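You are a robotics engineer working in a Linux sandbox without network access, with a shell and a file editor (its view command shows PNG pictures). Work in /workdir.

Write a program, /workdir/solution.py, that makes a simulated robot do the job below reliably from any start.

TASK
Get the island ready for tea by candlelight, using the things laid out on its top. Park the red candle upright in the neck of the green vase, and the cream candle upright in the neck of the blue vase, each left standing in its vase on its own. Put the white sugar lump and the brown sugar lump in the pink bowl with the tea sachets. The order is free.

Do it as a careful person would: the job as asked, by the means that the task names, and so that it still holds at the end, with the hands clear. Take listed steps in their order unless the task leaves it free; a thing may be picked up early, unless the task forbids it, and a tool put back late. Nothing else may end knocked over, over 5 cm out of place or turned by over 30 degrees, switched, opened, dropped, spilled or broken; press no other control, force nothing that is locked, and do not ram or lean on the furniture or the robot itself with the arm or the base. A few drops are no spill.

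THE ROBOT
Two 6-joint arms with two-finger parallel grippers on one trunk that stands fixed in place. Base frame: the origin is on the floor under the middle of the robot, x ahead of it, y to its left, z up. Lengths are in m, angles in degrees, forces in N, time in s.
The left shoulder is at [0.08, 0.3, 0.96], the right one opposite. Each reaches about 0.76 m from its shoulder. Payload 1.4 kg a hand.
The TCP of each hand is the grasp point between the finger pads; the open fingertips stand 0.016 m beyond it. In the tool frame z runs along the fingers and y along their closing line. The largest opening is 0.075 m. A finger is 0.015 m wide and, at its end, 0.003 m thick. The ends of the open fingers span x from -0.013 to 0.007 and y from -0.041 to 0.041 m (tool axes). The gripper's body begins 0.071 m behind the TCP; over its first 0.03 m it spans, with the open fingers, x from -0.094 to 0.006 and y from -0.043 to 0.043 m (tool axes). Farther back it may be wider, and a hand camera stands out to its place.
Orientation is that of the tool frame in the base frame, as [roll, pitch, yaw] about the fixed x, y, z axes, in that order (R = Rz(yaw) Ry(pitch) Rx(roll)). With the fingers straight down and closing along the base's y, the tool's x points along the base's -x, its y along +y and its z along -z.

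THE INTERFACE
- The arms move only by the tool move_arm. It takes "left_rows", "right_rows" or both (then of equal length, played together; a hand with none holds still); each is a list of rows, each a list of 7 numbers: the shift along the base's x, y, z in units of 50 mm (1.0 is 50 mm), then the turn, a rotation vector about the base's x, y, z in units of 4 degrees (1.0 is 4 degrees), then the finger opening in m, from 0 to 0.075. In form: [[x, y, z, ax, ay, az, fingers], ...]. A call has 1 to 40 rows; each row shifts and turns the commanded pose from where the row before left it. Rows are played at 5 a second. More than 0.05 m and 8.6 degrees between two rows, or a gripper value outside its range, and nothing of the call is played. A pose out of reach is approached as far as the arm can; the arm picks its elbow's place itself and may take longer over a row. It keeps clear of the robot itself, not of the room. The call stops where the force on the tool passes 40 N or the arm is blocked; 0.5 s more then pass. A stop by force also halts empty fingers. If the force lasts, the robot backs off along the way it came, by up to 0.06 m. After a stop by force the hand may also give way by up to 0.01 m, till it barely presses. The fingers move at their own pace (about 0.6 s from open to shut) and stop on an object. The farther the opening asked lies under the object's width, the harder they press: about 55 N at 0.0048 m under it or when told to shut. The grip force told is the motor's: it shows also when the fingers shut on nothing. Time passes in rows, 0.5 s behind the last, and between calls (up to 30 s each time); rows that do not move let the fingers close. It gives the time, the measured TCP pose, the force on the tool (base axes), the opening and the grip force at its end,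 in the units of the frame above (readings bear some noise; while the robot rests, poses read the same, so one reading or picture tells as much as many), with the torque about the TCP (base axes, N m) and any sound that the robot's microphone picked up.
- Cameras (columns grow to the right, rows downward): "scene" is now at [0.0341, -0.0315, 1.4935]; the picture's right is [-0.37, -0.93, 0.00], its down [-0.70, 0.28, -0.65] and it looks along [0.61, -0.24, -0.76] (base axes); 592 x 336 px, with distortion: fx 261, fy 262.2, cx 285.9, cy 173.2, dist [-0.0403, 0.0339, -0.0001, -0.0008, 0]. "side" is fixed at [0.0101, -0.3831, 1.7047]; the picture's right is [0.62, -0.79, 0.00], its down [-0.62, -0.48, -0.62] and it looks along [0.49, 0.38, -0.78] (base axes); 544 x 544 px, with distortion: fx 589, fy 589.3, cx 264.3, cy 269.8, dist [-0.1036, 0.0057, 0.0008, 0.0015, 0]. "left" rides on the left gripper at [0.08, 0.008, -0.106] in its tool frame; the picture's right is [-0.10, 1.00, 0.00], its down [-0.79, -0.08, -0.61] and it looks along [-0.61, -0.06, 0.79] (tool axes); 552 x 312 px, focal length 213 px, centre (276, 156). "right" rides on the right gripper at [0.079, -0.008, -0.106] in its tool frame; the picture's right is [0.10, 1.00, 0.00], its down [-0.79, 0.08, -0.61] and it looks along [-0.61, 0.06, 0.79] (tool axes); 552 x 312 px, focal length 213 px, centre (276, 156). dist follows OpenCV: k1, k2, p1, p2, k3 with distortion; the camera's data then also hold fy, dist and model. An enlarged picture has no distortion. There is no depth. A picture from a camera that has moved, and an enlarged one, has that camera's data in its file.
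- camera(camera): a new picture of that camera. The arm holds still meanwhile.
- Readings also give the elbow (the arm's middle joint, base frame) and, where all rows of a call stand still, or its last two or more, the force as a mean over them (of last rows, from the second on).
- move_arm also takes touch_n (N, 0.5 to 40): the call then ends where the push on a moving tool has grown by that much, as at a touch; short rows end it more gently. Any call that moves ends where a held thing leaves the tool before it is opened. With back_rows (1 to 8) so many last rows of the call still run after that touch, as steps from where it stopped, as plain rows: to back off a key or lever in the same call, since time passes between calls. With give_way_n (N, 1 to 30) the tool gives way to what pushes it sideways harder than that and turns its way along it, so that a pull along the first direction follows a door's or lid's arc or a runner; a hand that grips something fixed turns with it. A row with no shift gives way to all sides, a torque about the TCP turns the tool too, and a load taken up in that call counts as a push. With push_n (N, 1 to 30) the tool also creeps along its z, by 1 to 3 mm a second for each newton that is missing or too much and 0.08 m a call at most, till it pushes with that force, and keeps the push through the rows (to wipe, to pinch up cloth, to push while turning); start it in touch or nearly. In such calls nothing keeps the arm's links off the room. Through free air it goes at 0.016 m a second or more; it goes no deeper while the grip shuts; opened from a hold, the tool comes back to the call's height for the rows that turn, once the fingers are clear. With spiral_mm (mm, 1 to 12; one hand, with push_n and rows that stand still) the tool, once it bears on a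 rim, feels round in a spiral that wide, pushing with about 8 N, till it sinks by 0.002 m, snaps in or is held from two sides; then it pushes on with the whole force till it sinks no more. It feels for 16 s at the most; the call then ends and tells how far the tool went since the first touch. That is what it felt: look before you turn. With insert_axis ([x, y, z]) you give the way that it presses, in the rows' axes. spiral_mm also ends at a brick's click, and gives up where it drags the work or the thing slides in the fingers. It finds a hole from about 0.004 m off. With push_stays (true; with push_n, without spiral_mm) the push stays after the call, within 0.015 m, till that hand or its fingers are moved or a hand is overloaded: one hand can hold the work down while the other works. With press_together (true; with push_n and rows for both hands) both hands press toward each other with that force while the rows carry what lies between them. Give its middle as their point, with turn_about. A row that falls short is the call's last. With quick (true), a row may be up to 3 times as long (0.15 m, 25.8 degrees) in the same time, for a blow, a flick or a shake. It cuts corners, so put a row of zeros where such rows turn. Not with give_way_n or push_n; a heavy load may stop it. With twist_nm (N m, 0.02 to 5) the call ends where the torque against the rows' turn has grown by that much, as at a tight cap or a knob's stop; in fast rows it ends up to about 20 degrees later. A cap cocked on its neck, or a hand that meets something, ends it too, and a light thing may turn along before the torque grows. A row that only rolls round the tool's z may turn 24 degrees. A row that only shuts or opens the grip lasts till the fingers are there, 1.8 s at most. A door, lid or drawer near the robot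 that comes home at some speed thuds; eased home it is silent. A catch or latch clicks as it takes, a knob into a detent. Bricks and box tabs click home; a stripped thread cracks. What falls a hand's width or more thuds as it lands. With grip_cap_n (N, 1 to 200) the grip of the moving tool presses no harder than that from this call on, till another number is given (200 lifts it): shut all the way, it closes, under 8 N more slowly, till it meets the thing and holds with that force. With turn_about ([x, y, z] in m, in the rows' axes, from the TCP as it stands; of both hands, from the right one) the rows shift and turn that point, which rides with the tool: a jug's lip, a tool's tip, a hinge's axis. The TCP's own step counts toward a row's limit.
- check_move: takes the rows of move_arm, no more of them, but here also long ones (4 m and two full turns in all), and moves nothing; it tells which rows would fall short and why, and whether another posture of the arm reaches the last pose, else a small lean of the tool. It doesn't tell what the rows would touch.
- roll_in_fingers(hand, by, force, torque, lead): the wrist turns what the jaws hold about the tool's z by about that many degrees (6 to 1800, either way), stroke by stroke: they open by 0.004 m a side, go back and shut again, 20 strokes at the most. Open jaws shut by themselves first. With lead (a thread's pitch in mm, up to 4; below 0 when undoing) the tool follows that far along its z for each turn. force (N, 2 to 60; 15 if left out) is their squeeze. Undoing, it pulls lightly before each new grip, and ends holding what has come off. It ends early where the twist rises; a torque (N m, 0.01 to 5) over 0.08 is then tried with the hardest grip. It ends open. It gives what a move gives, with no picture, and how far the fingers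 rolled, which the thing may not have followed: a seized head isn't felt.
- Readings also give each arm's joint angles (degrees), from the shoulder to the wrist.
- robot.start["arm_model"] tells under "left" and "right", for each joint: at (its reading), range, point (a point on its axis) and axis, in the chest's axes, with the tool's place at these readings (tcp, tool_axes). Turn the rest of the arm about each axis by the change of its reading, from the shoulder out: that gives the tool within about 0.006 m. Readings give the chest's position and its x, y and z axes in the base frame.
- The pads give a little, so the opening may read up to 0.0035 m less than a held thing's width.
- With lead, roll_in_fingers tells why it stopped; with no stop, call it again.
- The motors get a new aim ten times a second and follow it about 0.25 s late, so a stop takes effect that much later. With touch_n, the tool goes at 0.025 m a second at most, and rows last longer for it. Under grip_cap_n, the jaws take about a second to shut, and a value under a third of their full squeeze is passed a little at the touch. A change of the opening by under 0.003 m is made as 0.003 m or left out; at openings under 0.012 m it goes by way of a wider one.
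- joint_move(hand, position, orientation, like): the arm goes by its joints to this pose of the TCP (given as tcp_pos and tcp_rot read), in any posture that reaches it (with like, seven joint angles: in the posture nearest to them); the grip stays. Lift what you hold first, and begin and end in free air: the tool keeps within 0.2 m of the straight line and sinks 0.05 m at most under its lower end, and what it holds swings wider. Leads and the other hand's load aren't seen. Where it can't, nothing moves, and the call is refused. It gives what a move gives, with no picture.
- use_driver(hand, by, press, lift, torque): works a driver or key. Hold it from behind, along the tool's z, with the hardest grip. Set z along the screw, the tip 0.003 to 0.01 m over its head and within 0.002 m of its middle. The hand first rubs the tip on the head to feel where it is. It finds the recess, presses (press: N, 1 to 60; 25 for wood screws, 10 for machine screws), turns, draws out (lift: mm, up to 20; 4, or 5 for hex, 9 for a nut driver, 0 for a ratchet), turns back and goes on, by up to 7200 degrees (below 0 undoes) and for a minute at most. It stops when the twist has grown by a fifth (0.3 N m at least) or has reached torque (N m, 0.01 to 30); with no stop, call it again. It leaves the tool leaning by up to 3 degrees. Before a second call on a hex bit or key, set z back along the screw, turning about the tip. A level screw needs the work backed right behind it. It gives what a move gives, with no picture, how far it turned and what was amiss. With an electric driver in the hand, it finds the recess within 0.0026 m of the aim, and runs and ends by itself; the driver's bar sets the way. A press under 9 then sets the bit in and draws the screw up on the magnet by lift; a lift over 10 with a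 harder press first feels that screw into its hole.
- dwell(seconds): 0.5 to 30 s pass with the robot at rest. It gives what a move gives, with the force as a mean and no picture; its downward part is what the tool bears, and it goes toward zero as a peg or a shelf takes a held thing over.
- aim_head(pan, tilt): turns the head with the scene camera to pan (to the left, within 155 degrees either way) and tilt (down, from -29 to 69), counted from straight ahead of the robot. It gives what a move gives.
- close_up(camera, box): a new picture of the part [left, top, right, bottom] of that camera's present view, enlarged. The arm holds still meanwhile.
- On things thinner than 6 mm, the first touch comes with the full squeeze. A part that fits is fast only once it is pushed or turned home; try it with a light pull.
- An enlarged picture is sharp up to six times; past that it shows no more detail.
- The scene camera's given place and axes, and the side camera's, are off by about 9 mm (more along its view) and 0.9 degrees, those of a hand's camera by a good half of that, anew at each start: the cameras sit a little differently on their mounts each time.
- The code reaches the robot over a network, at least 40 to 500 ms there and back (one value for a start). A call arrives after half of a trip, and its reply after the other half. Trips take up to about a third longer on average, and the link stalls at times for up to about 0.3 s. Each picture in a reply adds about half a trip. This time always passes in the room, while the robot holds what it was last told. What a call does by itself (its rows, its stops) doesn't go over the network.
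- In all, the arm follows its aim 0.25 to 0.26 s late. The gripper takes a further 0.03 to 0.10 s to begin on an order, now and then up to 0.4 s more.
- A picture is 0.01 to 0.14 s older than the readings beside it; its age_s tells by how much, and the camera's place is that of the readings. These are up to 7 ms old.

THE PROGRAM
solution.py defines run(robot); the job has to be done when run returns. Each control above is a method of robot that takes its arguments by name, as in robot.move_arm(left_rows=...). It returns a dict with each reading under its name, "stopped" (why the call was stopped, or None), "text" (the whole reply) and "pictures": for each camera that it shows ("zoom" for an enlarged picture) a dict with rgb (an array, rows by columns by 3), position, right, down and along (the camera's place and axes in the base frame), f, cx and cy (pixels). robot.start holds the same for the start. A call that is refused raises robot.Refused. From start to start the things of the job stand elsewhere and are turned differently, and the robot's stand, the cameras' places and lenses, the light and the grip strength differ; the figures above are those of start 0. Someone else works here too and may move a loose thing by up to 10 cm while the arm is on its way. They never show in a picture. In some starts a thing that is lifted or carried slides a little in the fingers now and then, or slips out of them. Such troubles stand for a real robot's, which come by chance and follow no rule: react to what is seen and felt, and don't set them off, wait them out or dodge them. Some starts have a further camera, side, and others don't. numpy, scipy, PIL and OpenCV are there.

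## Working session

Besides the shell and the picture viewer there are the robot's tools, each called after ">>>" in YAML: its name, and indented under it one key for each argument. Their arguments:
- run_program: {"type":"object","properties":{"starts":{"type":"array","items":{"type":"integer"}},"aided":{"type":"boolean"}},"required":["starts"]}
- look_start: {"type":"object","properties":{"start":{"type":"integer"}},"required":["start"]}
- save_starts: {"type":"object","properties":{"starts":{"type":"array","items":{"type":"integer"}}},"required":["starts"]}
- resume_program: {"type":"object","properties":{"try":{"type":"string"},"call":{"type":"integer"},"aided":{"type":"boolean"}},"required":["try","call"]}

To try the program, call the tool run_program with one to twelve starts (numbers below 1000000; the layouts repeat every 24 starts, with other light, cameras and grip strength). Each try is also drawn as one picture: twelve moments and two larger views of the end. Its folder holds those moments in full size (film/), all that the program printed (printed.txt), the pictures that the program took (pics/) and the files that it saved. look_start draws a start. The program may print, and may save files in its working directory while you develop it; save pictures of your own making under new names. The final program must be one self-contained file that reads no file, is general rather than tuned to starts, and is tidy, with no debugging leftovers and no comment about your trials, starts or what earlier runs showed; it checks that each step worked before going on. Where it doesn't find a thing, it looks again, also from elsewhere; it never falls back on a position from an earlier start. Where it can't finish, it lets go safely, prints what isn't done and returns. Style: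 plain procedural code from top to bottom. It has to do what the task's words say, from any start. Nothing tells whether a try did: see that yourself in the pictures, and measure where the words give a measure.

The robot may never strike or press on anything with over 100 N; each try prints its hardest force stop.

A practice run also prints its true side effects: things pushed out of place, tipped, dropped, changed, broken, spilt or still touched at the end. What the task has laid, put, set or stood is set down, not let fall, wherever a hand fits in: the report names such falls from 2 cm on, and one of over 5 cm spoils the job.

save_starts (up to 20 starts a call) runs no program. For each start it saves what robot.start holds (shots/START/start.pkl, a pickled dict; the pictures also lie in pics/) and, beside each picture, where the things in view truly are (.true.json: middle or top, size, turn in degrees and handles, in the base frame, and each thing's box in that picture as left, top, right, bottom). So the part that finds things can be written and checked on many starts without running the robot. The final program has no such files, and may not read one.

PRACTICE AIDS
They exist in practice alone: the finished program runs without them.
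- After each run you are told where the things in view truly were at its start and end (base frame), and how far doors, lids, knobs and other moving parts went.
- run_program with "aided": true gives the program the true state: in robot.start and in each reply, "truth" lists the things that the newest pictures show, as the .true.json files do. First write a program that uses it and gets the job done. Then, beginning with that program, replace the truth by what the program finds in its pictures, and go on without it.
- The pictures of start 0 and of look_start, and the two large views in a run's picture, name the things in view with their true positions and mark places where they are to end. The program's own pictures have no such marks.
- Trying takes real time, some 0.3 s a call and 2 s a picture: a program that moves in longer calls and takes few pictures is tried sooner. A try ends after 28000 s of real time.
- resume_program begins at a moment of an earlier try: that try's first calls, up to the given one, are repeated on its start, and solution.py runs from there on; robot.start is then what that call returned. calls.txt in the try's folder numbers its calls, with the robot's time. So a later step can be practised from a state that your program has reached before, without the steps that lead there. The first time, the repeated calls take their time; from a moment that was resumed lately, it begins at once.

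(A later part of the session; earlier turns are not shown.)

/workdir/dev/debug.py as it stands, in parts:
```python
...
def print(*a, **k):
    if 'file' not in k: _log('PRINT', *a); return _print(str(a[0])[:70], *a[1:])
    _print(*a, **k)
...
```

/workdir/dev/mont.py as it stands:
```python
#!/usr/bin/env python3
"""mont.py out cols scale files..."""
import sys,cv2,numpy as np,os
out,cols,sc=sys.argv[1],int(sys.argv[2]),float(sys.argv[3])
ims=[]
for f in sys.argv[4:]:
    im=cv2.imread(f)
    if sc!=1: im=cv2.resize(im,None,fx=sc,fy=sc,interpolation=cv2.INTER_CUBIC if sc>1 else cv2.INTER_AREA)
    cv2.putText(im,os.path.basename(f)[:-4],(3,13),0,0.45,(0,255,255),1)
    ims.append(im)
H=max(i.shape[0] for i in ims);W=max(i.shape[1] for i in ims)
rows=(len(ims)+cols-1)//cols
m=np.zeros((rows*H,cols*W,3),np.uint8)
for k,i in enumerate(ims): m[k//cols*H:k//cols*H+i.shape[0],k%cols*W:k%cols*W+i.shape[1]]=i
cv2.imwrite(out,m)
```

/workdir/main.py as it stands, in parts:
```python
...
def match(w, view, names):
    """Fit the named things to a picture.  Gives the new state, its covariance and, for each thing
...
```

```bash
cd /workdir && ls runs/032_start626 | head -30; cat dev/debug.py; grep -n -i "bowl\|lump" runs/032_start626/log.txt | head -80
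```

```text
calls.txt
film
film.png
log.txt
pics
printed.txt
room.npy
room.png
solution.py
v001.pkl
v001_scene.jpg
v002.pkl
v002_scene.jpg
v003.pkl
v003_scene.jpg
v004.pkl
v004_scene.jpg
v005.pkl
v005_scene.jpg
v006.pkl
v006_scene.jpg
v007.pkl
v007_scene.jpg
v008.pkl
v008_scene.jpg
v009.pkl
v009_scene.jpg
v010.pkl
v010_scene.jpg
v011.pkl


# ================================================================ DEV HOOK (not part of the final program)
import pickle as _pickle, time as _time, traceback as _tb
np.set_printoptions(precision=1, suppress=True, linewidth=200)
_D = SimpleNamespace(log=None, n=0, truth=[], calls=0, t=0, w=None, last=None, pics=[])
def _log(*a):
    if _D.log is None: _D.log = open('log.txt', 'w')
    print(f'[c{_D.calls} t{_D.t:.0f} cpu{_time.process_time():.0f}]', *a, file=_D.log, flush=True)
class _Robot:
    def __init__(s, r): s._r = r; s.start = r.start; s.Refused = r.Refused
    def __getattr__(s, k):
        f = getattr(s._r, k)
        def g(**kw):
            rep = f(**kw); _D.calls += 1; _D.t = rep.get('t', _D.t); _D.last = rep
            if rep.get('truth'): _D.truth = rep['truth']
            if k == 'move_arm':
                h = 'left' if 'left_rows' in kw else 'right'
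                _log('   move', h, len(kw[h + '_rows']), 'q', rep[h + '_joint angles'], 'F', rep[h + '_contact_force'], 'w', rep[h + '_gripper_width'], rep[h + '_finger_force'], (rep['stopped'] or '')[:90], [l for l in rep['text'].splitlines() if 'sound' in l or 'heard' in l or 'reach' in l] or '', {a: rep[a] for a in rep if 'sound' in a or 'heard' in a} or '')
            return rep
        return g
def _truth_of(w, name):
    key = {'vase': 'vase', 'bowl': 'tea bowl', 'candle': 'dinner candle', 'lump': 'brown sugar lump' if name[0] == 'b' else 'sugar lump'}[kind(name)]
    tr = _D.truth['things'] if isinstance(_D.truth, dict) else _D.truth
    c = [t for t in tr if t['name'] == key and 'centre' in t]
    if not c: return None
    p = place_of(w, name)
    return min(c, key=lambda t: np.linalg.norm(np.array(t['centre'][:2]) - p[:2]))
def _err(w, name):
    if kind(name) == 'fingers' or name not in w.turned: return ''
    t = _truth_of(w, name)
    p, R = thing_pose(w, name)
    if t is None: return f'at {p*1000}'
    e = (p - t['centre']) * 1000
    if kind(name) in ('vase', 'bowl'): return f'e{e[:2]}'
    yaw = np.degrees(np.arctan2(R[1, 0], R[0, 0])); m = 90 if kind(name) == 'lump' else 360
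    return f"e{e} yaw{(yaw - t.get('yaw', 0) + m / 2) % m - m / 2:.0f}" + (f" tilt est{np.degrees(np.arcsin(R[2,0])):.1f} true{t.get('tilt')}" if kind(name) == 'candle' and (t.get('tilt') or w.holder[name]) else '')
_take_picture, _view_of = take_picture, view_of
def view_of(camera, picture):
    v = _view_of(camera, picture); v.rgb = picture['rgb']; v.picture = picture; return v
def take_picture(w, camera, points=None, margin=8):
    v = _take_picture(w, camera, points, margin); _D.n += 1; v.n = _D.n
    cv2.imwrite(f'v{v.n:03d}_{camera}.jpg', v.rgb[..., ::-1])
    if _SAVE:
        st = {k: x for k, x in vars(w).items() if k not in ('robot', 'room', 'head')}
        _pickle.dump((st, v.camera, v.picture, w.wood.get(camera), _D.truth), open(f'v{v.n:03d}.pkl', 'wb'))
    return v
def _draw(w, view, good, bad):
    im = view.rgb[..., ::-1].copy()
    for names, col in ((good, (0, 255, 0)), (bad, (255, 0, 255))):
        for name in names:
            if name in w.turned or kind(name) == 'fingers':
                for u in visible_outline(w, view, name, w.x)[1]: im[int(round(u[1])), int(round(u[0]))] = col
    cv2.imwrite(f'v{view.n:03d}_{view.camera}.jpg', im, [cv2.IMWRITE_JPEG_QUALITY, 95])
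_match, _observe, _find_in, _map_table, _route, _new_world = match, observe, find_in, map_table, route, new_world
def match(w, view, names):
    r = _match(w, view, names); _D.q = r[2]; _D.qs.update({k: v for k, v in r[2].items()}); _D.view = view
    if len(names) == 1: _D.tried.append((view.n, round(float(r[2].get(names[0], -1)), 2)))
    return r
_D.qs = {}; _D.tried = []
def observe(w, view, names, *a, **k):
    _D.qs = {}
    seen, missed = _observe(w, view, names, *a, **k)
    if _D.quiet: return seen, missed
    _log(f'v{view.n} {view.camera} f{view.f:.0f}', '; '.join(f"{n} {_D.qs[n]:.2f} {_err(w, n)}" for n in seen), ('MISSED ' + '; '.join(f'{n} {_D.qs.get(n,-1):.2f}' for n in missed)) if missed else '')
    _draw(w, view, seen, missed)
    return seen, missed
def find_in(w, view, name, *a, **k):
    _D.tried = []
    ok = _find_in(w, view, name, *a, **k)
    _log(f'find {name} in v{view.n}', ok, _D.tried, _err(w, name))
    if ok: _draw(w, _D.view, [name], [])
    return ok
def map_table(w):
    _map_table(w); cv2.imwrite('room.png', np.clip(w.room * 1500 + 60 * (w.room > 0), 0, 255).astype(np.uint8)[::-1, ::-1]); np.save('room.npy', w.room)
def route(w, hand, goal, margin):
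    t = _time.process_time(); q = _route(w, hand, goal, margin); c = clearance(w, hand, q)
    _log(f'route {hand} to', np.degrees(goal), 'clear', c[::len(c) // 8] * 1000, f'min {c.min()*1000:.0f} cpu {_time.process_time() - t:.1f}')
    return q
def new_world(robot):
    _D.w = _new_world(robot); return _D.w
def _state(w):
    sd = np.sqrt(np.diag(w.cov))
    for k in SLOT:
        if kind(k) in ('mount', 'offset'):
            u = np.array([1000] * 3 + [1 / DEG] * 3) if kind(k) == 'mount' else 1 / DEG
            _log(k, w.x[SLOT[k]] * u, '+-', sd[SLOT[k]] * u)
def _wrap(fn):
    f = globals().get(fn)
    if f is None: return
    def g(w, *a, **k):
        _log('>>', fn, *[x for x in a if isinstance(x, str)])
        r = f(w, *a, **k)
        if fn in ('calibrate',): _state(w)
        return r
    globals()[fn] = g
for _fn in ('calibrate', 'survey', 'fetch', 'pick', 'deliver', 'set_down', 'put_in_bowl', 'stand_in_vase', 'find', 'clear_hand'): _wrap(_fn)
_print = print
def print(*a, **k):
    if 'file' not in k: _log('PRINT', *a); return _print(str(a[0])[:70], *a[1:])
    _print(*a, **k)
_SAVE = True
_run = run
def run(robot):
    try:
        _run(_Robot(robot))
    except BaseException:
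        _log(_tb.format_exc()); raise
    finally:
        if _D.w is not None: _state(_D.w)
        _print('calls', _D.calls, 'pics', _D.n, 't', _D.t, 'cpu', round(_time.process_time()))
_settle, _glide, _plan_pick, _plan_bowl, _plan_vase, _plan_spot = settle, glide, plan_pick, plan_bowl, plan_vase, plan_spot
def glide(w, hand, p, R, **k):
    q0 = joints(w, hand); _glide(w, hand, p, R, **k); a = tool_pose(w, hand)
    _log('   glide asked', np.degrees(solve(hand, p, R) - q0), 'miss', (a[0] - p) * 1000, 'dq', np.degrees(joints(w, hand) - solve(hand, p, R)), 'lead', np.degrees(w.aim[hand] - w.read[hand]))
def plan_pick(w, name):
    t = _time.process_time(); _D.quiet = True; rs = _plan_pick(w, name); _D.quiet = False
    r = min(rs, key=lambda r: r[0], default=None)
    _log('plan_pick', name, r and f"{r[0]:.2f} {r[1]} {r[2][0] * 1000} q{np.degrees(solve(r[1], *compose(thing_pose(w, name), r[2]))).round()}", f'cpu {_time.process_time() - t:.1f}')
    return rs
_D.quiet = False
def plan_bowl(w, hand, *a):
    r = _plan_bowl(w, hand, *a); _D.quiet or _log('  plan_bowl', hand, r[0][:3] * 1000, np.degrees(r[0][3:]), f'{r[1]:.2f}'); return r
def plan_vase(w, hand, name, *a):
    r = _plan_vase(w, hand, name, *a)
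    if not _D.quiet: _log('  plan_vase', hand, np.degrees(r[0][:2]), f'{r[0][2]*1000:.0f} {r[1]:.2f}')
    return r
def plan_spot(w, hand, name, *a):
    r = _plan_spot(w, hand, name, *a); _log('  plan_spot', hand, r[0][:2] * 1000, f'{np.degrees(r[0][2]):.0f} {r[1]:.2f}'); return r
_find_at_goal = find_at_goal
def find_at_goal(w, name):
    r = _find_at_goal(w, name); _log('AT GOAL', name, r, _err(w, name)); return r
_final_grips = final_grips
def final_grips(w, name):
    q = _D.quiet; _D.quiet = True; r = _final_grips(w, name); _D.quiet = q; return r
_check_load = check_load
def check_load(w, hand, name, *a):
    p0, R0 = own_pose(w, name); _D.quiet = True; _check_load(w, hand, name, *a); _D.quiet = False; p, R = own_pose(w, name)
    _log(f'check_load v{_D.n}', name, p0 * 1000, '->', p * 1000, 'turn', np.degrees(Rotation.from_matrix(R @ R0.T).as_rotvec()), _err(w, name))
def settle(w, hand, *a, **k):
    r = _settle(w, hand, *a, **k); _log(f'   settled {r*1000:.1f}'); return r
_follow = follow
def follow(w, hand, path, pace, lead=None):
    _follow(w, hand, path, pace, 0.0 if lead is None else lead)
    if lead is None: _log('   travelled', hand, 'lead', np.degrees(w.aim[hand] - w.read[hand]), 'RESYNC' if abs(w.aim[hand] - w.read[hand]).max() > 2 * DEG else '')
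16:[c12 t26 cpu2] >> find pink bowl
17:[c14 t26 cpu2] find pink bowl in v5 True [(6, 0.9)] at [842.2 257.6 910. ]
18:[c15 t26 cpu2] v7 scene f1389 green vase 1.00 at [610.  105.7 910. ]; pink bowl 0.89 at [833.  254.  910.1] 
23:[c20 t26 cpu3] >> find white lump
24:[c22 t26 cpu3] find white lump in v13 True [(14, 0.93), (14, 0.91), (14, 0.67)] at [452.1 347.4 917. ]
25:[c22 t26 cpu3] >> find brown lump
26:[c24 t26 cpu3] find brown lump in v15 True [(16, 1.0), (16, 0.67), (16, 1.0)] at [451.  108.9 917. ]
39:[c32 t47 cpu4] v19 left f213 blue vase 0.99 at [612.5 394.9 909.9]; green vase 1.00 at [610.3  99.9 910.1]; pink bowl 0.81 at [834.  246.4 910.1]; red candle 1.00 at [553.6 212.  919.9]; cream candle 1.00 at [554.7 293.1 920. ] 
43:[c34 t52 cpu4] v20 left f213 blue vase 0.93 at [612.3 392.1 910. ]; green vase 0.99 at [609.7  98.  910.1]; pink bowl 0.51 at [833.1 243.4 910.1]; red candle 1.00 at [553.3 210.  919.9]; cream candle 0.97 at [554.5 291.  920.1]; brown lump 0.93 at [451.8 103.  917. ] 
47:[c36 t57 cpu5] v21 left f213 blue vase 0.96 at [612.4 390.7 910. ]; green vase 1.00 at [609.5  96.5 910.1]; pink bowl 0.87 at [833.1 241.6 910.1]; red candle 1.00 at [553.2 208.5 919.9]; cream candle 1.00 at [554.6 289.5 920. ]; brown lump 0.95 at [452.  101.7 916.9] 
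51:[c38 t63 cpu5] v22 left f213 blue vase 0.99 at [611.6 392.5 910. ]; green vase 0.99 at [609.2  98.3 910.1]; pink bowl 0.76 at [832.5 243.9 910.1]; red candle 0.99 at [552.5 210.2 919.8]; cream candle 1.00 at [553.7 291.2 920.1]; white lump 1.00 at [454.8 341.7 917. ] 
72:[c47 t88 cpu8] v25 right f213 blue vase 0.97 at [611.4 392.9 909.9]; green vase 0.83 at [609.1  98.8 910.2]; pink bowl 0.94 at [832.2 244.3 910.1]; red candle 1.00 at [552.3 210.7 919.9]; brown lump 1.00 at [451.5 103.7 916.9] MISSED white lump 0.27; cream candle 0.41
76:[c49 t93 cpu8] v26 right f213 blue vase 0.81 at [611.7 391.7 909.9]; green vase 0.72 at [608.9  97.6 910.1]; pink bowl 1.00 at [832.3 242.7 910.1]; red candle 1.00 at [552.4 209.5 919.8]; cream candle 0.82 at [553.6 290.5 920.1]; white lump 0.96 at [454.8 341.1 917. ]; brown lump 0.93 at [451.3 102.8 916.9] 
80:[c51 t98 cpu8] v27 right f213 blue vase 0.92 at [611.8 391.5 909.9]; green vase 0.93 at [608.7  97.5 910.2]; pink bowl 0.88 at [832.2 242.4 910.1]; red candle 1.00 at [552.3 209.4 919.8]; cream candle 0.57 at [553.5 290.4 920.1]; white lump 0.97 at [454.9 341.  917. ]; brown lump 1.00 at [451.2 102.7 916.9] 
84:[c53 t102 cpu9] v28 right f213 blue vase 0.97 at [612.  391.8 910. ]; green vase 1.00 at [608.9  97.6 910.2]; pink bowl 1.00 at [832.5 242.6 910.1]; red candle 1.00 at [552.4 209.4 919.7]; cream candle 0.70 at [553.7 290.5 920.1]; brown lump 0.93 at [451.3 102.8 916.9] 
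94:[c55 t111 cpu9] v29 scene f621 blue vase 0.93 at [611.5 391.9 909.9]; green vase 0.91 at [608.8  97.8 910.2]; pink bowl 0.98 at [832.4 243.  910.1]; red candle 1.00 at [552.3 209.6 919.7]; cream candle 1.00 at [553.4 290.6 920.1]; white lump 1.00 at [454.8 341.4 917. ]; brown lump 0.97 at [451.3 102.8 916.9] 
95:[c55 t111 cpu9] plan_pick white lump 0.24 left [-0.  -2.7 11.8] q[ 5. 28. 80. 63.  5. 29.] cpu 0.4
96:[c55 t111 cpu9] >> pick left white lump
101:[c58 t119 cpu10] v30 scene f621 blue vase 0.83 at [611.3 391.9 909.9]; green vase 0.90 at [608.7  97.8 910.2]; pink bowl 0.96 at [832.2 243.  910.1]; red candle 1.00 at [552.2 209.5 919.7]; cream candle 1.00 at [553.3 290.6 920.1]; white lump 1.00 at [454.7 341.4 917. ]; brown lump 1.00 at [451.2 102.8 916.9] 
102:[c59 t119 cpu10] v31 left f213 blue vase 0.98 at [610.6 392.3 909.9]; green vase 0.62 at [608.3  98.4 910.2]; red candle 0.98 at [551.7 210.  919.7]; cream candle 0.92 at [552.6 291.  920.2]; white lump 1.00 at [453.9 341.6 917. ]; brown lump 0.90 at [450.9 103.2 916.9] 
103:[c60 t119 cpu10] v32 left f512 white lump 0.97 at [453.8 341.8 917. ] 
107:[c62 t123 cpu10] v33 left f604 white lump 0.98 at [453.8 341.7 917. ] 
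111:[c64 t126 cpu10] v34 left f694 white lump 0.96 at [453.8 341.8 917. ] 
118:[c67 t132 cpu10] >> deliver left white lump
119:[c67 t132 cpu10]   plan_bowl left [-23.6   9.1  79.4] [-9.3 13.3 16.8] 0.40
120:[c67 t132 cpu10] >> put_in_bowl left white lump
125:[c70 t144 cpu12] v35 scene f621 blue vase 1.00 at [610.3 392.5 909.9]; green vase 0.91 at [608.3  98.8 910.2]; pink bowl 0.97 at [831.2 244.  910.1]; red candle 1.00 at [551.7 210.3 919.7]; cream candle 1.00 at [552.4 291.2 920.2]; brown lump 1.00 at [450.9 103.5 916.9] 
126:[c71 t144 cpu12] v36 left f213 pink bowl 0.83 at [831.  243.  910.2] 
127:[c72 t144 cpu12] v37 scene f1389 green vase 1.00 at [608.1  98.  910.1]; pink bowl 0.96 at [830.7 243.  910.2] 
131:[c74 t147 cpu12] v38 left f213 pink bowl 0.45 at [830.5 242.4 910.2] 
132:[c75 t147 cpu12] v39 scene f1389 green vase 1.00 at [608.   97.4 910.1]; pink bowl 0.99 at [830.4 242.2 910.2] 
141:[c79 t157 cpu12] >> find white lump
146:[c82 t169 cpu14] v40 scene f1389 green vase 1.00 at [607.8  97.4 910.1]; pink bowl 0.94 at [830.1 242.1 910.2] 
147:[c82 t169 cpu14] AT GOAL white lump True at [817.8 256.4 971.2]
149:[c83 t169 cpu14] v41 scene f621 blue vase 0.94 at [609.9 390.9 909.8]; green vase 0.90 at [607.8  97.5 910.1]; pink bowl 1.00 at [830.1 242.3 910.2]; red candle 1.00 at [551.5 208.9 919.7]; cream candle 1.00 at [552.2 289.8 920.2]; brown lump 0.97 at [450.8 102.2 916.9] 
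150:[c83 t169 cpu15] plan_pick brown lump 0.26 left [ 3.4 -0.  12. ] q[-27.  34.  71.  61.  -4. -15.] cpu 0.4
151:[c83 t169 cpu15] >> pick left brown lump
156:[c86 t179 cpu15] v42 scene f621 blue vase 1.00 at [609.9 391.  909.8]; red candle 1.00 at [551.6 209.  919.7]; cream candle 1.00 at [552.2 289.8 920.2]; brown lump 1.00 at [450.9 102.3 916.9] 
157:[c87 t179 cpu15] v43 left f213 green vase 1.00 at [607.8  98.  910.1]; pink bowl 0.77 at [830.  243.  910.2]; red candle 0.99 at [551.4 209.4 919.7]; cream candle 0.90 at [552.  290.3 920.2]; brown lump 0.95 at [450.7 102.6 916.9] 
158:[c88 t179 cpu15] v44 left f493 brown lump 0.98 at [450.7 102.7 916.9] 
162:[c90 t183 cpu15] v45 left f598 brown lump 0.75 at [450.7 102.6 916.9] 
166:[c92 t185 cpu15] v46 left f685 brown lump 0.74 at [450.7 102.7 916.9] 
181:[c99 t197 cpu15] >> deliver left brown lump
182:[c99 t197 cpu15]   plan_bowl left [-22.7  -9.9  79.4] [-13.7  13.   18.1] 0.38
183:[c99 t197 cpu15] >> put_in_bowl left brown lump
188:[c102 t210 cpu17] v47 scene f690 blue vase 1.00 at [609.6 391.4 909.8]; green vase 0.92 at [607.8  98.1 910.1]; pink bowl 0.96 at [830.  243.1 910.3]; red candle 1.00 at [551.4 209.5 919.7]; cream candle 1.00 at [552.  290.3 920.2] 
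189:[c103 t210 cpu17] v48 left f213 pink bowl 0.82 at [829.9 243.  910.3] 
190:[c104 t210 cpu17] v49 scene f1389 green vase 1.00 at [607.8  98.  910.1]; pink bowl 0.97 at [829.8 242.9 910.3] 
196:[c107 t214 cpu17] v50 left f213 pink bowl 0.57 at [829.2 243.4 910.3] 
197:[c108 t214 cpu17] v51 scene f1389 green vase 1.00 at [607.5  98.2 910.1]; pink bowl 0.98 at [829.1 243.3 910.3] 
204:[c111 t221 cpu17] >> find brown lump
209:[c114 t232 cpu18] v52 scene f1389 green vase 1.00 at [607.5  98.2 910.1]; pink bowl 0.92 at [829.1 243.2 910.3] 
214:[c117 t244 cpu20] v53 left f482 pink bowl 0.76 at [828.8 243.2 910.3] 
215:[c117 t244 cpu20] AT GOAL brown lump True at [781.2 221.3 971.3]
217:[c118 t244 cpu21] v54 scene f690 blue vase 0.79 at [608.8 391.3 909.8]; green vase 0.91 at [607.3  98.3 910. ]; pink bowl 0.96 at [828.7 243.3 910.4]; red candle 1.00 at [550.9 209.6 919.7]; cream candle 1.00 at [551.4 290.3 920.2] 
228:[c121 t258 cpu24] v55 scene f690 blue vase 1.00 at [608.8 391.3 909.8]; green vase 0.88 at [607.3  98.3 910. ]; pink bowl 0.97 at [828.7 243.2 910.4]; red candle 0.95 at [550.9 209.5 919.7]; cream candle 0.97 at [551.4 290.3 920.2] 
229:[c122 t258 cpu24] v56 left f213 blue vase 0.80 at [608.5 391.8 909.8]; green vase 0.94 at [607.2  98.7 910.1]; pink bowl 0.77 at [828.6 243.9 910.4]; red candle 1.00 at [550.7 210.  919.7]; cream candle 1.00 at [551.2 290.8 920.2] 
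285:[c152 t319 cpu32] v69 scene f603 green vase 0.92 at [607.3  97.6 910.1]; pink bowl 0.97 at [829.  242.3 910.4]; red candle 1.00 at [457.6 121.6 920.1]; cream candle 1.00 at [551.7 289.6 920.2] 
322:[c172 t353 cpu35] v76 scene f742 blue vase 0.82 at [608.9 390.4 909.7]; green vase 0.88 at [607.2  97.5 910. ]; pink bowl 0.96 at [828.9 242.3 910.4]; red candle 1.00 at [ 598.8   94.1 1197.4]; cream candle 1.00 at [551.4 289.5 920.2] 
327:[c175 t364 cpu36] v77 right f213 green vase 0.63 at [607.1  97.1 910. ]; pink bowl 0.93 at [828.9 241.6 910.4]; red candle 1.00 at [ 598.1   93.2 1197.5] MISSED blue vase 0.13
331:[c180 t364 cpu38] v82 scene f530 blue vase 0.86 at [609.2 389.4 909.7]; green vase 0.93 at [606.9  96.6 910. ]; pink bowl 0.93 at [828.8 240.9 910.4]; red candle 0.99 at [ 598.7   92.6 1196.8]; cream candle 1.00 at [551.5 288.6 920.2] 
344:[c187 t378 cpu38] v84 scene f530 blue vase 0.90 at [609.2 389.2 909.7]; green vase 0.96 at [606.9  96.5 910. ]; pink bowl 0.92 at [828.8 240.8 910.4]; red candle 1.00 at [ 603.6   95.4 1196. ]; cream candle 1.00 at [551.5 288.5 920.2] 
351:[c191 t384 cpu39] v86 scene f617 blue vase 0.83 at [609.2 389.2 909.7]; green vase 0.94 at [606.8  96.4 910. ]; pink bowl 0.91 at [828.8 240.7 910.4]; red candle 0.98 at [ 606.2   95.6 1148.5]; cream candle 1.00 at [551.5 288.5 920.2] 
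358:[c195 t389 cpu39] v88 scene f720 green vase 0.93 at [606.8  96.4 910. ]; pink bowl 1.00 at [828.8 240.8 910.4]; red candle 1.00 at [ 605.5   95.4 1103.7]; cream candle 1.00 at [551.5 288.4 920.2] 
385:[c208 t421 cpu39] v92 scene f742 blue vase 0.94 at [609.  389.2 909.7]; green vase 0.88 at [606.7  96.4 910. ]; pink bowl 0.97 at [828.7 240.9 910.4]; red candle 1.00 at [ 606.9   96.4 1021.1]; cream candle 1.00 at [551.4 288.5 920.2] 
393:[c211 t433 cpu42] v93 scene f742 blue vase 1.00 at [609.1 389.2 909.7]; green vase 0.88 at [606.7  96.5 910. ]; pink bowl 1.00 at [828.7 240.9 910.4]; red candle 1.00 at [ 606.9   96.5 1021.3]; cream candle 1.00 at [551.4 288.5 920.2] 
394:[c212 t433 cpu42] v94 left f213 blue vase 0.94 at [609.1 389.4 909.7]; green vase 0.87 at [606.7  96.6 910. ]; pink bowl 0.67 at [828.7 241.1 910.4]; cream candle 1.00 at [551.3 288.6 920.2] 
418:[c224 t455 cpu46] v100 scene f830 green vase 0.87 at [606.8  96.4 910.1]; pink bowl 0.95 at [828.9 240.8 910.4]; red candle 1.00 at [ 606.9   96.3 1021.6]; cream candle 0.99 at [478.4 180.2 967.4] 
433:[c234 t468 cpu47] v106 scene f709 green vase 0.87 at [606.8  96.4 910. ]; pink bowl 0.94 at [828.8 240.8 910.4]; red candle 1.00 at [ 606.9   96.3 1021.8]; cream candle 0.99 at [483.5 178.4 920.1] 
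441:[c238 t482 cpu49] v107 scene f709 green vase 0.90 at [606.8  96.4 910. ]; pink bowl 0.98 at [828.8 240.8 910.4]; red candle 1.00 at [ 606.9   96.2 1021.9]; cream candle 0.99 at [483.6 178.4 920.1] 
468:[c253 t511 cpu52] v114 scene f830 blue vase 0.94 at [609.1 389.  909.6]; green vase 0.86 at [606.8  96.2 910. ]; pink bowl 0.95 at [828.7 240.7 910.4]; red candle 1.00 at [ 606.9   96.  1022.1]; cream candle 0.93 at [ 609.1  376.5 1197.3] 
476:[c260 t520 cpu54] v120 scene f547 blue vase 0.96 at [609.2 389.  909.6]; green vase 0.93 at [606.8  96.2 910. ]; pink bowl 0.95 at [828.8 240.8 910.4]; red candle 1.00 at [ 604.5   95.8 1022.4] MISSED cream candle 0.44
487:[c266 t531 cpu55] v122 scene f563 blue vase 0.95 at [609.2 389.  909.6]; green vase 0.96 at [606.9  96.3 910. ]; pink bowl 0.98 at [828.8 240.8 910.5]; red candle 1.00 at [ 604.7   95.9 1022.5]; cream candle 0.70 at [ 608.4  389.9 1190.3] 
492:[c269 t536 cpu55] v124 scene f638 blue vase 0.93 at [609.2 389.1 909.6]; green vase 0.95 at [606.9  96.3 910.1]; pink bowl 0.97 at [828.8 240.8 910.5]; red candle 0.97 at [ 604.7   95.9 1022.5]; cream candle 0.83 at [ 609.8  389.8 1151.8] 
499:[c273 t541 cpu55] v126 scene f748 blue vase 0.93 at [609.2 389.1 909.5]; green vase 0.95 at [606.9  96.3 910.1]; pink bowl 0.96 at [828.7 240.9 910.5]; red candle 1.00 at [ 604.9   95.9 1022.5]; cream candle 0.93 at [ 609.6  389.8 1104. ] 
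508:[c278 t547 cpu56] v128 scene f927 blue vase 0.93 at [609.1 389.1 909.5]; pink bowl 0.95 at [828.7 240.9 910.5] 
525:[c285 t569 cpu56] v130 scene f795 blue vase 0.93 at [609.1 389.  909.5]; green vase 0.89 at [606.9  96.2 910.1]; pink bowl 0.96 at [828.7 240.8 910.5]; red candle 1.00 at [ 605.1   95.8 1022.5]; cream candle 0.89 at [ 608.4  389.3 1019.4] 
```

```bash
cd /workdir && cat dev/settles.py; python3 dev/settles.py 032_ | tail -40
```

```text
import sys; sys.path.insert(0,'/workdir/dev')
from leads import *
pat=sys.argv[1] if len(sys.argv)>1 else '0(15|16|19|20|26|28)_'
rows=[]
for f in sorted(glob.glob('/workdir/runs/0*/log.txt')):
    run=f.split('/')[-2]
    if not re.match(pat,run): continue
    G=list(glides(f)); groups=[]
    for g in G:
        if groups and g['c']==groups[-1][-1]['c']+1 and g['step']==groups[-1][-1]['step']: groups[-1].append(g)
        else: groups.append([g])
    for grp in groups:
        if grp[0]['step']=='survey': continue
        sat=max(abs(g['lead']).max() for g in grp)>2.6
        ms=[];fs=[]
        for g in grp:
            a=m.chain(g['hand'],g['q']-np.radians(g['dq'])); b=m.chain(g['hand'],g['q'])
            r=Rotation.from_matrix(b.R@a.R.T).as_rotvec()
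            ms.append(np.linalg.norm(g['miss'])); fs.append(np.linalg.norm((g['miss']+np.cross(r,[0,0,-175]))[:2]))
        P=max(np.linalg.norm(cart(g)[0]) for g in grp); R=max(np.linalg.norm(cart(g)[1]) for g in grp)
        rows.append(dict(run=run,c=grp[0]['c'],step=grp[0]['step'].split()[0],sat=sat,ms=ms,fs=fs,P=P,R=R,L=max(abs(g['lead']).max() for g in grp)))
for step in ('pick','set_down','put_in_bowl','stand_in_vase'):
    for sat in (False,True):
        r=[x for x in rows if x['step']==step and x['sat']==sat]
        if not r: continue
        print(step,'sat' if sat else 'ok ',len(r),'tries',np.bincount([len(x['ms']) for x in r])[1:],'P',np.percentile([x['P'] for x in r],[50,99,100]),'R',np.percentile([x['R'] for x in r],[50,99,100]))
        for k in (1,2,4):
            v=[x['ms'][k] for x in r if len(x['ms'])>k]
            if v: print('    miss after try',k+1,len(v),np.percentile(v,[50,90,99,100]))
        if step=='stand_in_vase':
            v=[x['fs'][-1] for x in r if len(x['ms'])>1]; print('    foot',np.percentile(v,[50,90,99,100]))
print([(x['run'],x['c'],x['step'],np.round(x['ms']).tolist()) for x in rows if not x['sat'] and len(x['ms'])>2 and max(x['ms'][2:])>10])
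pick ok  297 tries [182  60  20  16  19] P [ 5.2 15.7 20.9] R [0.7 2.2 2.9]
    miss after try 2 115 [2.  4.3 6.1 8.4]
    miss after try 3 55 [2.2 4.1 8.4 8.8]
    miss after try 5 19 [1.7 2.7 3.3 3.3]
pick sat 4 tries [3 0 0 0 1] P [10.6 22.2 22.3] R [1.1 2.  2. ]
    miss after try 2 1 [4.6 4.6 4.6 4.6]
    miss after try 3 1 [3.9 3.9 3.9 3.9]
    miss after try 5 1 [3.7 3.7 3.7 3.7]
set_down ok  69 tries [39 24  4  2] P [ 5.2 15.1 17.1] R [0.8 1.7 1.9]
    miss after try 2 30 [2.3 5.1 8.6 9.7]
    miss after try 3 6 [1.8 4.1 5.5 5.7]
put_in_bowl ok  72 tries [44 12  7  2  6  0  1] P [ 9.  20.9 21.9] R [0.7 2.4 3.5]
    miss after try 2 28 [3.  5.2 7.2 7.7]
    miss after try 3 16 [3.1 6.7 7.5 7.5]
    miss after try 5 7 [ 4.5  7.8  9.8 10. ]
put_in_bowl sat 2 tries [1 1] P [ 8.5 11.9 11.9] R [0.6 0.6 0.6]
    miss after try 2 1 [1.7 1.7 1.7 1.7]
stand_in_vase ok  148 tries [69 49 14  8  6  1  0  1] P [ 7.5 22.3 23.5] R [1.5 2.8 3. ]
    miss after try 2 79 [1.9 5.4 7.2 7.5]
    miss after try 3 30 [2.9 5.2 7.  7.2]
    miss after try 5 8 [ 5.7 11.1 11.6 11.7]
    foot [1.  1.8 4.2 4.5]
[('032_start643', 293, 'stand_in_vase', [13.0, 5.0, 4.0, 4.0, 11.0, 6.0, 3.0, 18.0]), ('032_start667', 295, 'stand_in_vase', [11.0, 8.0, 4.0, 4.0, 12.0, 4.0]), ('032_start669', 110, 'put_in_bowl', [5.0, 5.0, 5.0, 7.0, 10.0, 18.0, 4.0])]
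```

```bash
cd /workdir && cat > dev/lumps.py <<'EOF'
import re,glob,sys,numpy as np
pat=sys.argv[1] if len(sys.argv)>1 else '0(15|16|19|20|26|32)_'
def nums(s): return np.array([float(v) for v in re.findall(r'-?\d+\.?\d*',s)])
for f in sorted(glob.glob('/workdir/runs/0*/log.txt')):
    run=f.split('/')[-2]
    if not re.match(pat,run): continue
    st=int(run.split('start')[1]); L=st%24
    stand='B' if L==1 else 'C' if L in (2,13) else 'D' if L in (19,21) else 'E' if L in (15,20,22,23) else 'A'
    bowl=None; plan=None; miss=None
    for l in open(f):
        m=re.search(r'pink bowl \d\.\d\d at \[([^\]]*)\]',l)
        if m: bowl=nums(m.group(1))
        m=re.search(r'plan_bowl (\w+) \[([^\]]*)\] \[([^\]]*)\] (\S+)',l)
        if m: plan=(m.group(1),nums(m.group(2)),nums(m.group(3)),m.group(4))
        m=re.search(r'glide asked .* miss \[([^\]]*)\]',l)
        if m: last=nums(m.group(1))
        if 'settled' in l: miss=last
        m=re.search(r'AT GOAL (\w+) lump True at \[([^\]]*)\]',l)
        if m and plan:
            p=nums(m.group(2))-bowl; b=np.radians(plan[2][0]); u=np.array([np.cos(b),np.sin(b)])
            print(stand,run,m.group(1),plan[0],'rel',plan[1],'ang',plan[2],plan[3],'miss',miss,'end',p[:2].round(),'moved',np.linalg.norm(p[:2]-plan[1][:2]).round(), '<<<' if np.linalg.norm(p[:2])>42 else '')
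EOF
python3 dev/lumps.py | sort | awk '{print}' | cut -c1-190 | grep -v '^A' ; python3 dev/lumps.py | grep '^A' | grep '<<<' | cut -c1-190; python3 dev/lumps.py | grep -c '^A'; python3 dev/lumps.py | grep '^A' | tail -12 | cut -c1-190
```

```text
B 015_start121 brown right rel [ -0.5 -17.9  78. ] ang [-1.7 22.6 21.9] 0.01 miss None end [ -5. -17.] moved 5.0 
B 015_start121 white right rel [-1.9 11.4 76.9] ang [-1.9 22.6  1.7] 0.00 miss None end [-5.  8.] moved 4.0 
B 019_start217 brown right rel [ -3.7 -15.8  74.2] ang [-1.2 23.5 12.7] 0.01 miss None end [ -9. -14.] moved 6.0 
B 019_start217 white right rel [-0.5 11.8 74.3] ang [ 0.1 23.7 -0. ] 0.01 miss None end [ 4. 11.] moved 5.0 
B 026_start505 brown right rel [ -0.2 -18.6  74.8] ang [-2.8 23.2 16.8] 0.02 miss None end [ -8. -16.] moved 8.0 
B 026_start505 white right rel [-2.3 11.9 72. ] ang [-1.5 23.7 -0. ] 0.01 miss None end [-1.  8.] moved 5.0 
B 032_start625 brown right rel [ -0.6 -19.3  74.7] ang [-2.3 22.8 18.6] 0.03 miss [-1.  -1.6  1.2] end [ -9. -16.] moved 9.0 
B 032_start625 white right rel [-2.4 11.9 73.1] ang [-2.6 23.2 -0.7] 0.00 miss [ 0.5 -0.2  0.8] end [-3.  7.] moved 5.0 
C 015_start122 brown left rel [-16.5  -9.2  82. ] ang [-14.2  12.5  19.3] 0.29 miss None end [-15.  -5.] moved 4.0 
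C 015_start122 white left rel [-11.8   6.6  82. ] ang [-9.9 11.6 22.4] 0.33 miss None end [-6. 15.] moved 10.0 
C 015_start133 brown left rel [-10.5 -16.5  82. ] ang [-11.5  12.5  20.7] 0.28 miss None end [-30. -32.] moved 25.0 <<<
C 015_start133 white left rel [-12.7   6.4  82. ] ang [-8.6 13.7 21.2] 0.17 miss None end [-6.  9.] moved 8.0 
C 019_start218 brown left rel [-19.6  -9.9  79.7] ang [-14.   13.1  17.3] 0.39 miss None end [-21.  -6.] moved 4.0 
C 019_start218 white left rel [-20.3  19.5  79.4] ang [  0.3  14.5 -22.4] 0.40 miss None end [-14.  16.] moved 7.0 
C 019_start229 brown left rel [ -9.8 -13.3  79.1] ang [-10.   12.6  20.6] 0.39 miss None end [-11. -12.] moved 1.0 
C 019_start229 white left rel [-19.3  18.2  77.6] ang [  1.7  16.4 -18.5] 0.33 miss None end [-14.  13.] moved 8.0 
C 026_start506 brown left rel [-16.1 -11.4  80.9] ang [-11.9  12.4  18.5] 0.40 miss None end [-15.  -6.] moved 5.0 
C 026_start506 white left rel [-19.6  19.4  78.3] ang [  0.7  15.2 -20.9] 0.38 miss None end [-16.  14.] moved 6.0 
C 026_start517 brown left rel [ -9.4 -12.8  79.1] ang [-10.6  12.9  20.1] 0.36 miss None end [-8. -6.] moved 7.0 
C 026_start517 white left rel [-16.2  18.1  78.2] ang [  2.   15.7 -19.1] 0.37 miss None end [-14.  12.] moved 7.0 
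C 026_start530 brown left rel [-18.1  -8.5  79.5] ang [-12.7  12.6  17.8] 0.38 miss None end [-19.  -3.] moved 6.0 
C 026_start530 white left rel [-20.   18.8  79.2] ang [  1.2  14.9 -21.3] 0.39 miss None end [-13.  16.] moved 7.0 
C 026_start541 brown left rel [ -8.9 -14.8  79.4] ang [-11.   12.4  20.5] 0.40 miss None end [ -9. -10.] moved 5.0 
C 026_start541 white left rel [-19.6  18.4  78.3] ang [  1.7  16.1 -18.5] 0.38 miss None end [-16.  10.] moved 10.0 
C 026_start554 brown left rel [-25.3  -7.7  77.4] ang [-0.5 15.1 13.1] 0.39 miss None end [-59. -16.] moved 35.0 <<<
C 026_start554 white left rel [-17.6   8.3  79.5] ang [-8.7 13.4 17.4] 0.40 miss None end [-11.  14.] moved 8.0 
C 026_start565 brown left rel [ -9.1 -11.   76.9] ang [-1.2 13.1 19.2] 0.40 miss None end [-12.  -8.] moved 4.0 
C 026_start565 white left rel [-13.4   7.4  78.1] ang [-7.3 14.4 19.3] 0.26 miss None end [-10.  16.] moved 9.0 
C 032_start626 brown left rel [-22.7  -9.9  79.4] ang [-13.7  13.   18.1] 0.38 miss [-0.8 -0.3 -1.9] end [-48. -22.] moved 28.0 <<<
C 032_start626 white left rel [-23.6   9.1  79.4] ang [-9.3 13.3 16.8] 0.40 miss [ 0.9  0.4 -0.5] end [-12.  14.] moved 12.0 
C 032_start637 brown left rel [-15.2 -13.2  77.4] ang [-1.3 13.5 16.8] 0.40 miss [1.1 1.1 1. ] end [-14. -10.] moved 3.0 
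C 032_start637 white left rel [-12.9   7.4  78.3] ang [-7.  14.1 19.2] 0.31 miss [-1.3  0.3 -0.1] end [-11.  14.] moved 6.0 
D 015_start139 brown left rel [ -3.1 -14.4  75.3] ang [-20.4  23.8  13.3] 0.03 miss None end [  6. -14.] moved 9.0 
D 015_start139 white left rel [-0.8 11.7 73.5] ang [ 6.4 25.3 -0. ] 0.00 miss None end [ 1. 12.] moved 2.0 
D 015_start141 brown left rel [ -1.4 -10.   72.5] ang [ 2.7 25.4  9.8] 0.00 miss None end [ 2. -8.] moved 4.0 
D 015_start141 white left rel [-0.7 11.8 73.3] ang [ 1.1 25.2 -0. ] 0.00 miss None end [ 4. 14.] moved 6.0 
D 019_start235 brown left rel [-1.5 -9.  73.5] ang [-16.2  24.3   3.3] 0.03 miss None end [  1. -11.] moved 3.0 
D 019_start235 white left rel [-0.6 11.7 72.3] ang [ 3.9 25.6 -0. ] 0.00 miss None end [ 1. 17.] moved 5.0 
D 019_start237 brown left rel [ -4.7 -12.7  72.9] ang [-1.8 27.1 11.2] 0.00 miss None end [  4. -12.] moved 8.0 
D 019_start237 white left rel [-0.5 11.7 74.3] ang [ 7.3 25.3  0. ] 0.01 miss None end [ 7. 10.] moved 7.0 
D 026_start523 brown left rel [ -3.8 -15.1  74.9] ang [-20.8  24.    8.2] 0.03 miss None end [-1. -9.] moved 6.0 
D 026_start523 white left rel [-0.6 11.6 73.5] ang [ 2.7 26.7  0. ] 0.01 miss None end [ 2. 12.] moved 3.0 
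D 026_start525 brown left rel [-1.4 -6.9 72.1] ang [ 1.4 26.1  5.4] 0.00 miss None end [  3. -11.] moved 6.0 
D 026_start525 white left rel [-0.8 11.5 74. ] ang [-12.4  24.    0.2] 0.01 miss None end [ 6. 17.] moved 9.0 
D 026_start547 brown left rel [-1.6 -7.9 74. ] ang [-16.5  24.5   3.7] 0.01 miss None end [  7. -14.] moved 11.0 
D 026_start547 white left rel [-0.4 11.8 72.4] ang [-2.5 26.1 -0.1] 0.00 miss None end [ 2. 17.] moved 6.0 
D 026_start549 brown left rel [ -2.6 -11.   72.4] ang [ 8.3 27.1 10.9] 0.00 miss None end [  3. -10.] moved 6.0 
D 026_start549 white left rel [-0.8 11.8 73.4] ang [ 1.  25.5  0. ] 0.01 miss None end [ 6. 12.] moved 7.0 
D 032_start643 brown left rel [ -3.  -15.5  75.2] ang [-20.7  23.9  10.8] 0.03 miss [-0.4 -0.6  1.1] end [  0. -11.] moved 5.0 
D 032_start643 white left rel [-0.7 11.7 73.4] ang [ 0.  26.1 -0. ] 0.01 miss [ 0.2  0.6 -0.8] end [ 1. 14.] moved 3.0 
D 032_start645 brown left rel [-1.1 -7.2 72.2] ang [ 1.7 28.3  5.5] 0.00 miss [-0.8  0.1 -1.8] end [-1. -7.] moved 1.0 
D 032_start645 white left rel [-1.1 11.6 73.7] ang [ 0.5 24.4  0. ] 0.01 miss [-1.2  1.  -4.2] end [ 4. 17.] moved 7.0 
D 032_start667 brown left rel [ -1.4 -13.   74.5] ang [-18.2  24.4   7.3] 0.03 miss [ 1.7  0.2 -0.2] end [ 3. -8.] moved 7.0 
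D 032_start667 white left rel [-0.6 11.7 72.3] ang [ 6.4 26.7 -0. ] 0.00 miss [0.4 0.5 1.1] end [ 1. 14.] moved 3.0 
D 032_start669 brown left rel [-1.9 -9.8 72.1] ang [ 7.3 27.5  9.5] 0.00 miss [ 0.9 -0.6  1.3] end [  0. -10.] moved 2.0 
D 032_start669 white left rel [-0.8 11.6 73.8] ang [-4.  24.7 -0. ] 0.01 miss [ 0.9 -0.2  1.1] end [ 4. 15.] moved 6.0 
E 015_start135 brown right rel [-11.6 -18.9  81.9] ang [ 3.3 16.3 21.1] 0.18 miss None end [ -9. -21.] moved 3.0 
E 015_start135 white right rel [-16.   12.5  82. ] ang [ 22.3  13.9 -20.5] 0.08 miss None end [-3.  3.] moved 16.0 
E 015_start140 brown right rel [-16.8 -10.4  79.2] ang [ 15.4  18.5 -12.2] 0.05 miss None end [-10. -15.] moved 9.0 
E 015_start140 white right rel [-16.7  11.9  80.3] ang [ 22.9  15.1 -19.2] 0.08 miss None end [-2.  9.] moved 15.0 
E 015_start142 brown right rel [ -9.9 -12.8  82. ] ang [ 2.9 13.  27.9] 0.31 miss None end [-10. -17.] moved 4.0 
E 015_start142 white right rel [-15.6  13.3  82. ] ang [ 23.8  12.3 -21.2] 0.19 miss None end [-0. 11.] moved 16.0 
E 015_start143 white right rel [-16.4  12.5  81.9] ang [ 22.3  13.1 -21.1] 0.13 miss None end [-6. 13.] moved 10.0 
E 016_start143 brown right rel [-10.9 -18.2  81.9] ang [-1.  13.9 26.9] 0.13 miss None end [ -7. -20.] moved 4.0 
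E 016_start143 white right rel [-17.3  12.6  81.4] ang [ 23.   13.2 -20.6] 0.15 miss None end [-7.  7.] moved 12.0 
E 019_start231 brown right rel [-18.1  -7.9  76. ] ang [ 17.   17.3 -12.4] 0.23 miss None end [-28. -22.] moved 17.0 
E 019_start231 white right rel [-15.   11.8  77.8] ang [ 23.2  14.5 -17.2] 0.27 miss None end [-3. 11.] moved 12.0 
E 019_start236 brown right rel [-14.   -6.   76.1] ang [ 17.6  17.8 -13.7] 0.22 miss None end [ -4. -10.] moved 11.0 
E 019_start236 white right rel [-12.5  13.1  77.5] ang [ 23.6  15.  -18.1] 0.21 miss None end [ 2. 14.] moved 14.0 
E 019_start238 brown right rel [-17.9 -14.2  78.9] ang [ 7.3 15.5 19.2] 0.39 miss None end [-18. -13.] moved 1.0 
E 019_start238 white right rel [-19.5  10.5  78.4] ang [ 23.9  13.4 -17.7] 0.32 miss None end [-8.  8.] moved 12.0 
E 019_start239 brown right rel [-14.1 -12.9  77.1] ang [ 4.7 16.2 20.5] 0.22 miss None end [ -6. -11.] moved 8.0 
E 019_start239 white right rel [-17.2  11.1  77.7] ang [ 22.9  14.3 -16.5] 0.29 miss None end [-0.  9.] moved 17.0 
E 020_start335 brown right rel [-20.5  -6.1  76. ] ang [ 16.6  17.3 -13.3] 0.13 miss None end [-57. -20.] moved 39.0 <<<
E 020_start335 white right rel [-15.2  12.1  77.9] ang [ 23.   13.7 -18.2] 0.32 miss None end [-1.  9.] moved 14.0 
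E 026_start527 brown right rel [-21.8  -6.7  77.3] ang [ 17.   17.1 -13.9] 0.15 miss None end [-54. -25.] moved 38.0 <<<
E 026_start527 white right rel [-13.9   0.5  78.3] ang [ 7.6 14.6 25.5] 0.30 miss None end [-2.  8.] moved 14.0 
E 032_start639 brown right rel [-20.1  -8.4  75.8] ang [ 16.4  18.5 -11.2] 0.13 miss [-1.7 -1.5 -4.2] end [-24. -16.] moved 9.0 
E 032_start639 white right rel [-14.7  12.3  77.4] ang [ 23.3  14.8 -16.5] 0.27 miss [ 0.8 -0.6  0. ] end [-3.  9.] moved 12.0 
E 032_start644 brown right rel [ -6.2 -16.2  76.8] ang [ 2.6 16.1 23.9] 0.19 miss [-0.3 -0.2 -4.5] end [ -1. -15.] moved 5.0 
E 032_start644 white right rel [-14.4  12.1  76. ] ang [ 24.3  15.5 -17.6] 0.18 miss [-0.  -0.6  3.6] end [-4.  8.] moved 12.0 
E 032_start646 brown right rel [-26.5  -8.   76.8] ang [ 18.9  17.3 -10.6] 0.26 miss [1.  0.6 1.3] end [-57. -21.] moved 33.0 <<<
E 032_start646 white right rel [-13.2  -0.1  79.3] ang [ 8.9 13.4 26.8] 0.40 miss [-0.7 -1.2 -2. ] end [-4.  2.] moved 9.0 
A 015_start123 brown right rel [-11.9 -14.6  81.1] ang [16.3 18.  -6.1] 0.09 miss None end [-55. -28.] moved 45.0 <<<
A 020_start315 brown right rel [-14.8 -13.1  75.1] ang [ 16.3  19.7 -11.1] 0.08 miss None end [-53. -30.] moved 41.0 <<<
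60
A 020_start322 white right rel [-7.8  5.3 73.6] ang [ 7.8 20.5 16.8] 0.05 miss None end [-1.  5.] moved 6.0 
A 020_start322 brown right rel [ -2.2 -18.1  76.1] ang [ 3.2 21.  21.2] 0.04 miss None end [ -2. -15.] moved 3.0 
A 020_start323 white right rel [-11.4  13.5  73.7] ang [ 21.7  17.8 -15.7] 0.06 miss None end [-1. 15.] moved 11.0 
A 020_start323 brown right rel [-6.6 -8.7 75.4] ang [ 7.2 19.  20.7] 0.10 miss None end [-7. -7.] moved 2.0 
A 020_start326 white right rel [-12.   13.4  75.7] ang [ 20.6  17.6 -15.7] 0.09 miss None end [-0. 11.] moved 12.0 
A 020_start326 brown right rel [ -7.2 -13.   76.2] ang [ 6.6 18.7 20.4] 0.14 miss None end [ -5. -13.] moved 2.0 
A 020_start330 white right rel [-9.4  4.2 74.1] ang [ 8.7 19.5 19.5] 0.08 miss None end [0. 3.] moved 10.0 
A 020_start330 brown right rel [ -4.8 -21.1  75.8] ang [ 0.7 19.8 18.8] 0.07 miss None end [ -1. -23.] moved 4.0 
A 032_start627 white right rel [-12.4  13.4  76. ] ang [ 20.7  16.2 -17. ] 0.13 miss [ 1.  -0.7  1. ] end [-8. 10.] moved 6.0 
A 032_start627 brown right rel [-12.3 -12.7  75.7] ang [ 18.1  18.8 -13.1] 0.11 miss [ 1.1 -0.7 -0.2] end [-30. -29.] moved 24.0 
A 032_start638 white right rel [-11.7  12.7  74.9] ang [ 21.9  17.4 -16. ] 0.10 miss [ 0.8 -0.7  1.7] end [0. 7.] moved 13.0 
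A 032_start638 brown right rel [-16.7 -10.2  74. ] ang [17.3 20.8 -8.2] 0.05 miss [-1.5  0.1 -6.2] end [-17. -14.] moved 4.0 
```

```bash
cd /workdir && ls runs/032_start646/ | grep -E "v0(5|6)" | grep jpg | tr '\n' ' '; grep -n "AT GOAL" -B6 runs/032_start646/log.txt | grep -E "v[0-9]+ |AT GOAL" | cut -c1-110 | head; python3 dev/mont.py /tmp/m.png 2 1.0 runs/032_start626/v040_scene.jpg runs/032_start626/v051_scene.jpg runs/032_start626/v052_scene.jpg runs/032_start626/v053_left.jpg
```

```text
v050_right.jpg v051_scene.jpg v052_scene.jpg v053_scene.jpg v054_scene.jpg v055_right.jpg v056_right.jpg v057_right.jpg v058_right.jpg v059_right.jpg v060_scene.jpg v061_scene.jpg v062_right.jpg v063_scene.jpg v064_right.jpg v065_scene.jpg v066_right.jpg v067_scene.jpg v068_scene.jpg v069_right.jpg 154-[c86 t189 cpu19] v40 scene f1348 blue vase 1.00 at [555.3 101.  910. ]; green vase 1.00 at [ 561.4 -190.2 
155:[c86 t189 cpu19] AT GOAL white lump True at [773.2 -38.8 971.3]
215-[c117 t255 cpu24] v52 scene f1348 blue vase 1.00 at [555.6 101.1 910. ]; green vase 1.00 at [ 561.6 -190.1
216:[c117 t255 cpu24] AT GOAL brown lump True at [720.5 -61.3 971.4]
373-[c201 t429 cpu44] v90 scene f904 green vase 0.90 at [ 560.8 -189.2  909.7]; red candle 0.98 at [ 560.4 -19
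374:[c201 t429 cpu44] AT GOAL red candle True at [ 560.4 -191.4 1020.5]
519-[c282 t599 cpu63] v128 scene f893 blue vase 0.84 at [554.4 100.9 909.8]; cream candle 0.98 at [ 556.2  102
520:[c282 t599 cpu63] AT GOAL cream candle True at [ 556.2  102.7 1022.3]
```

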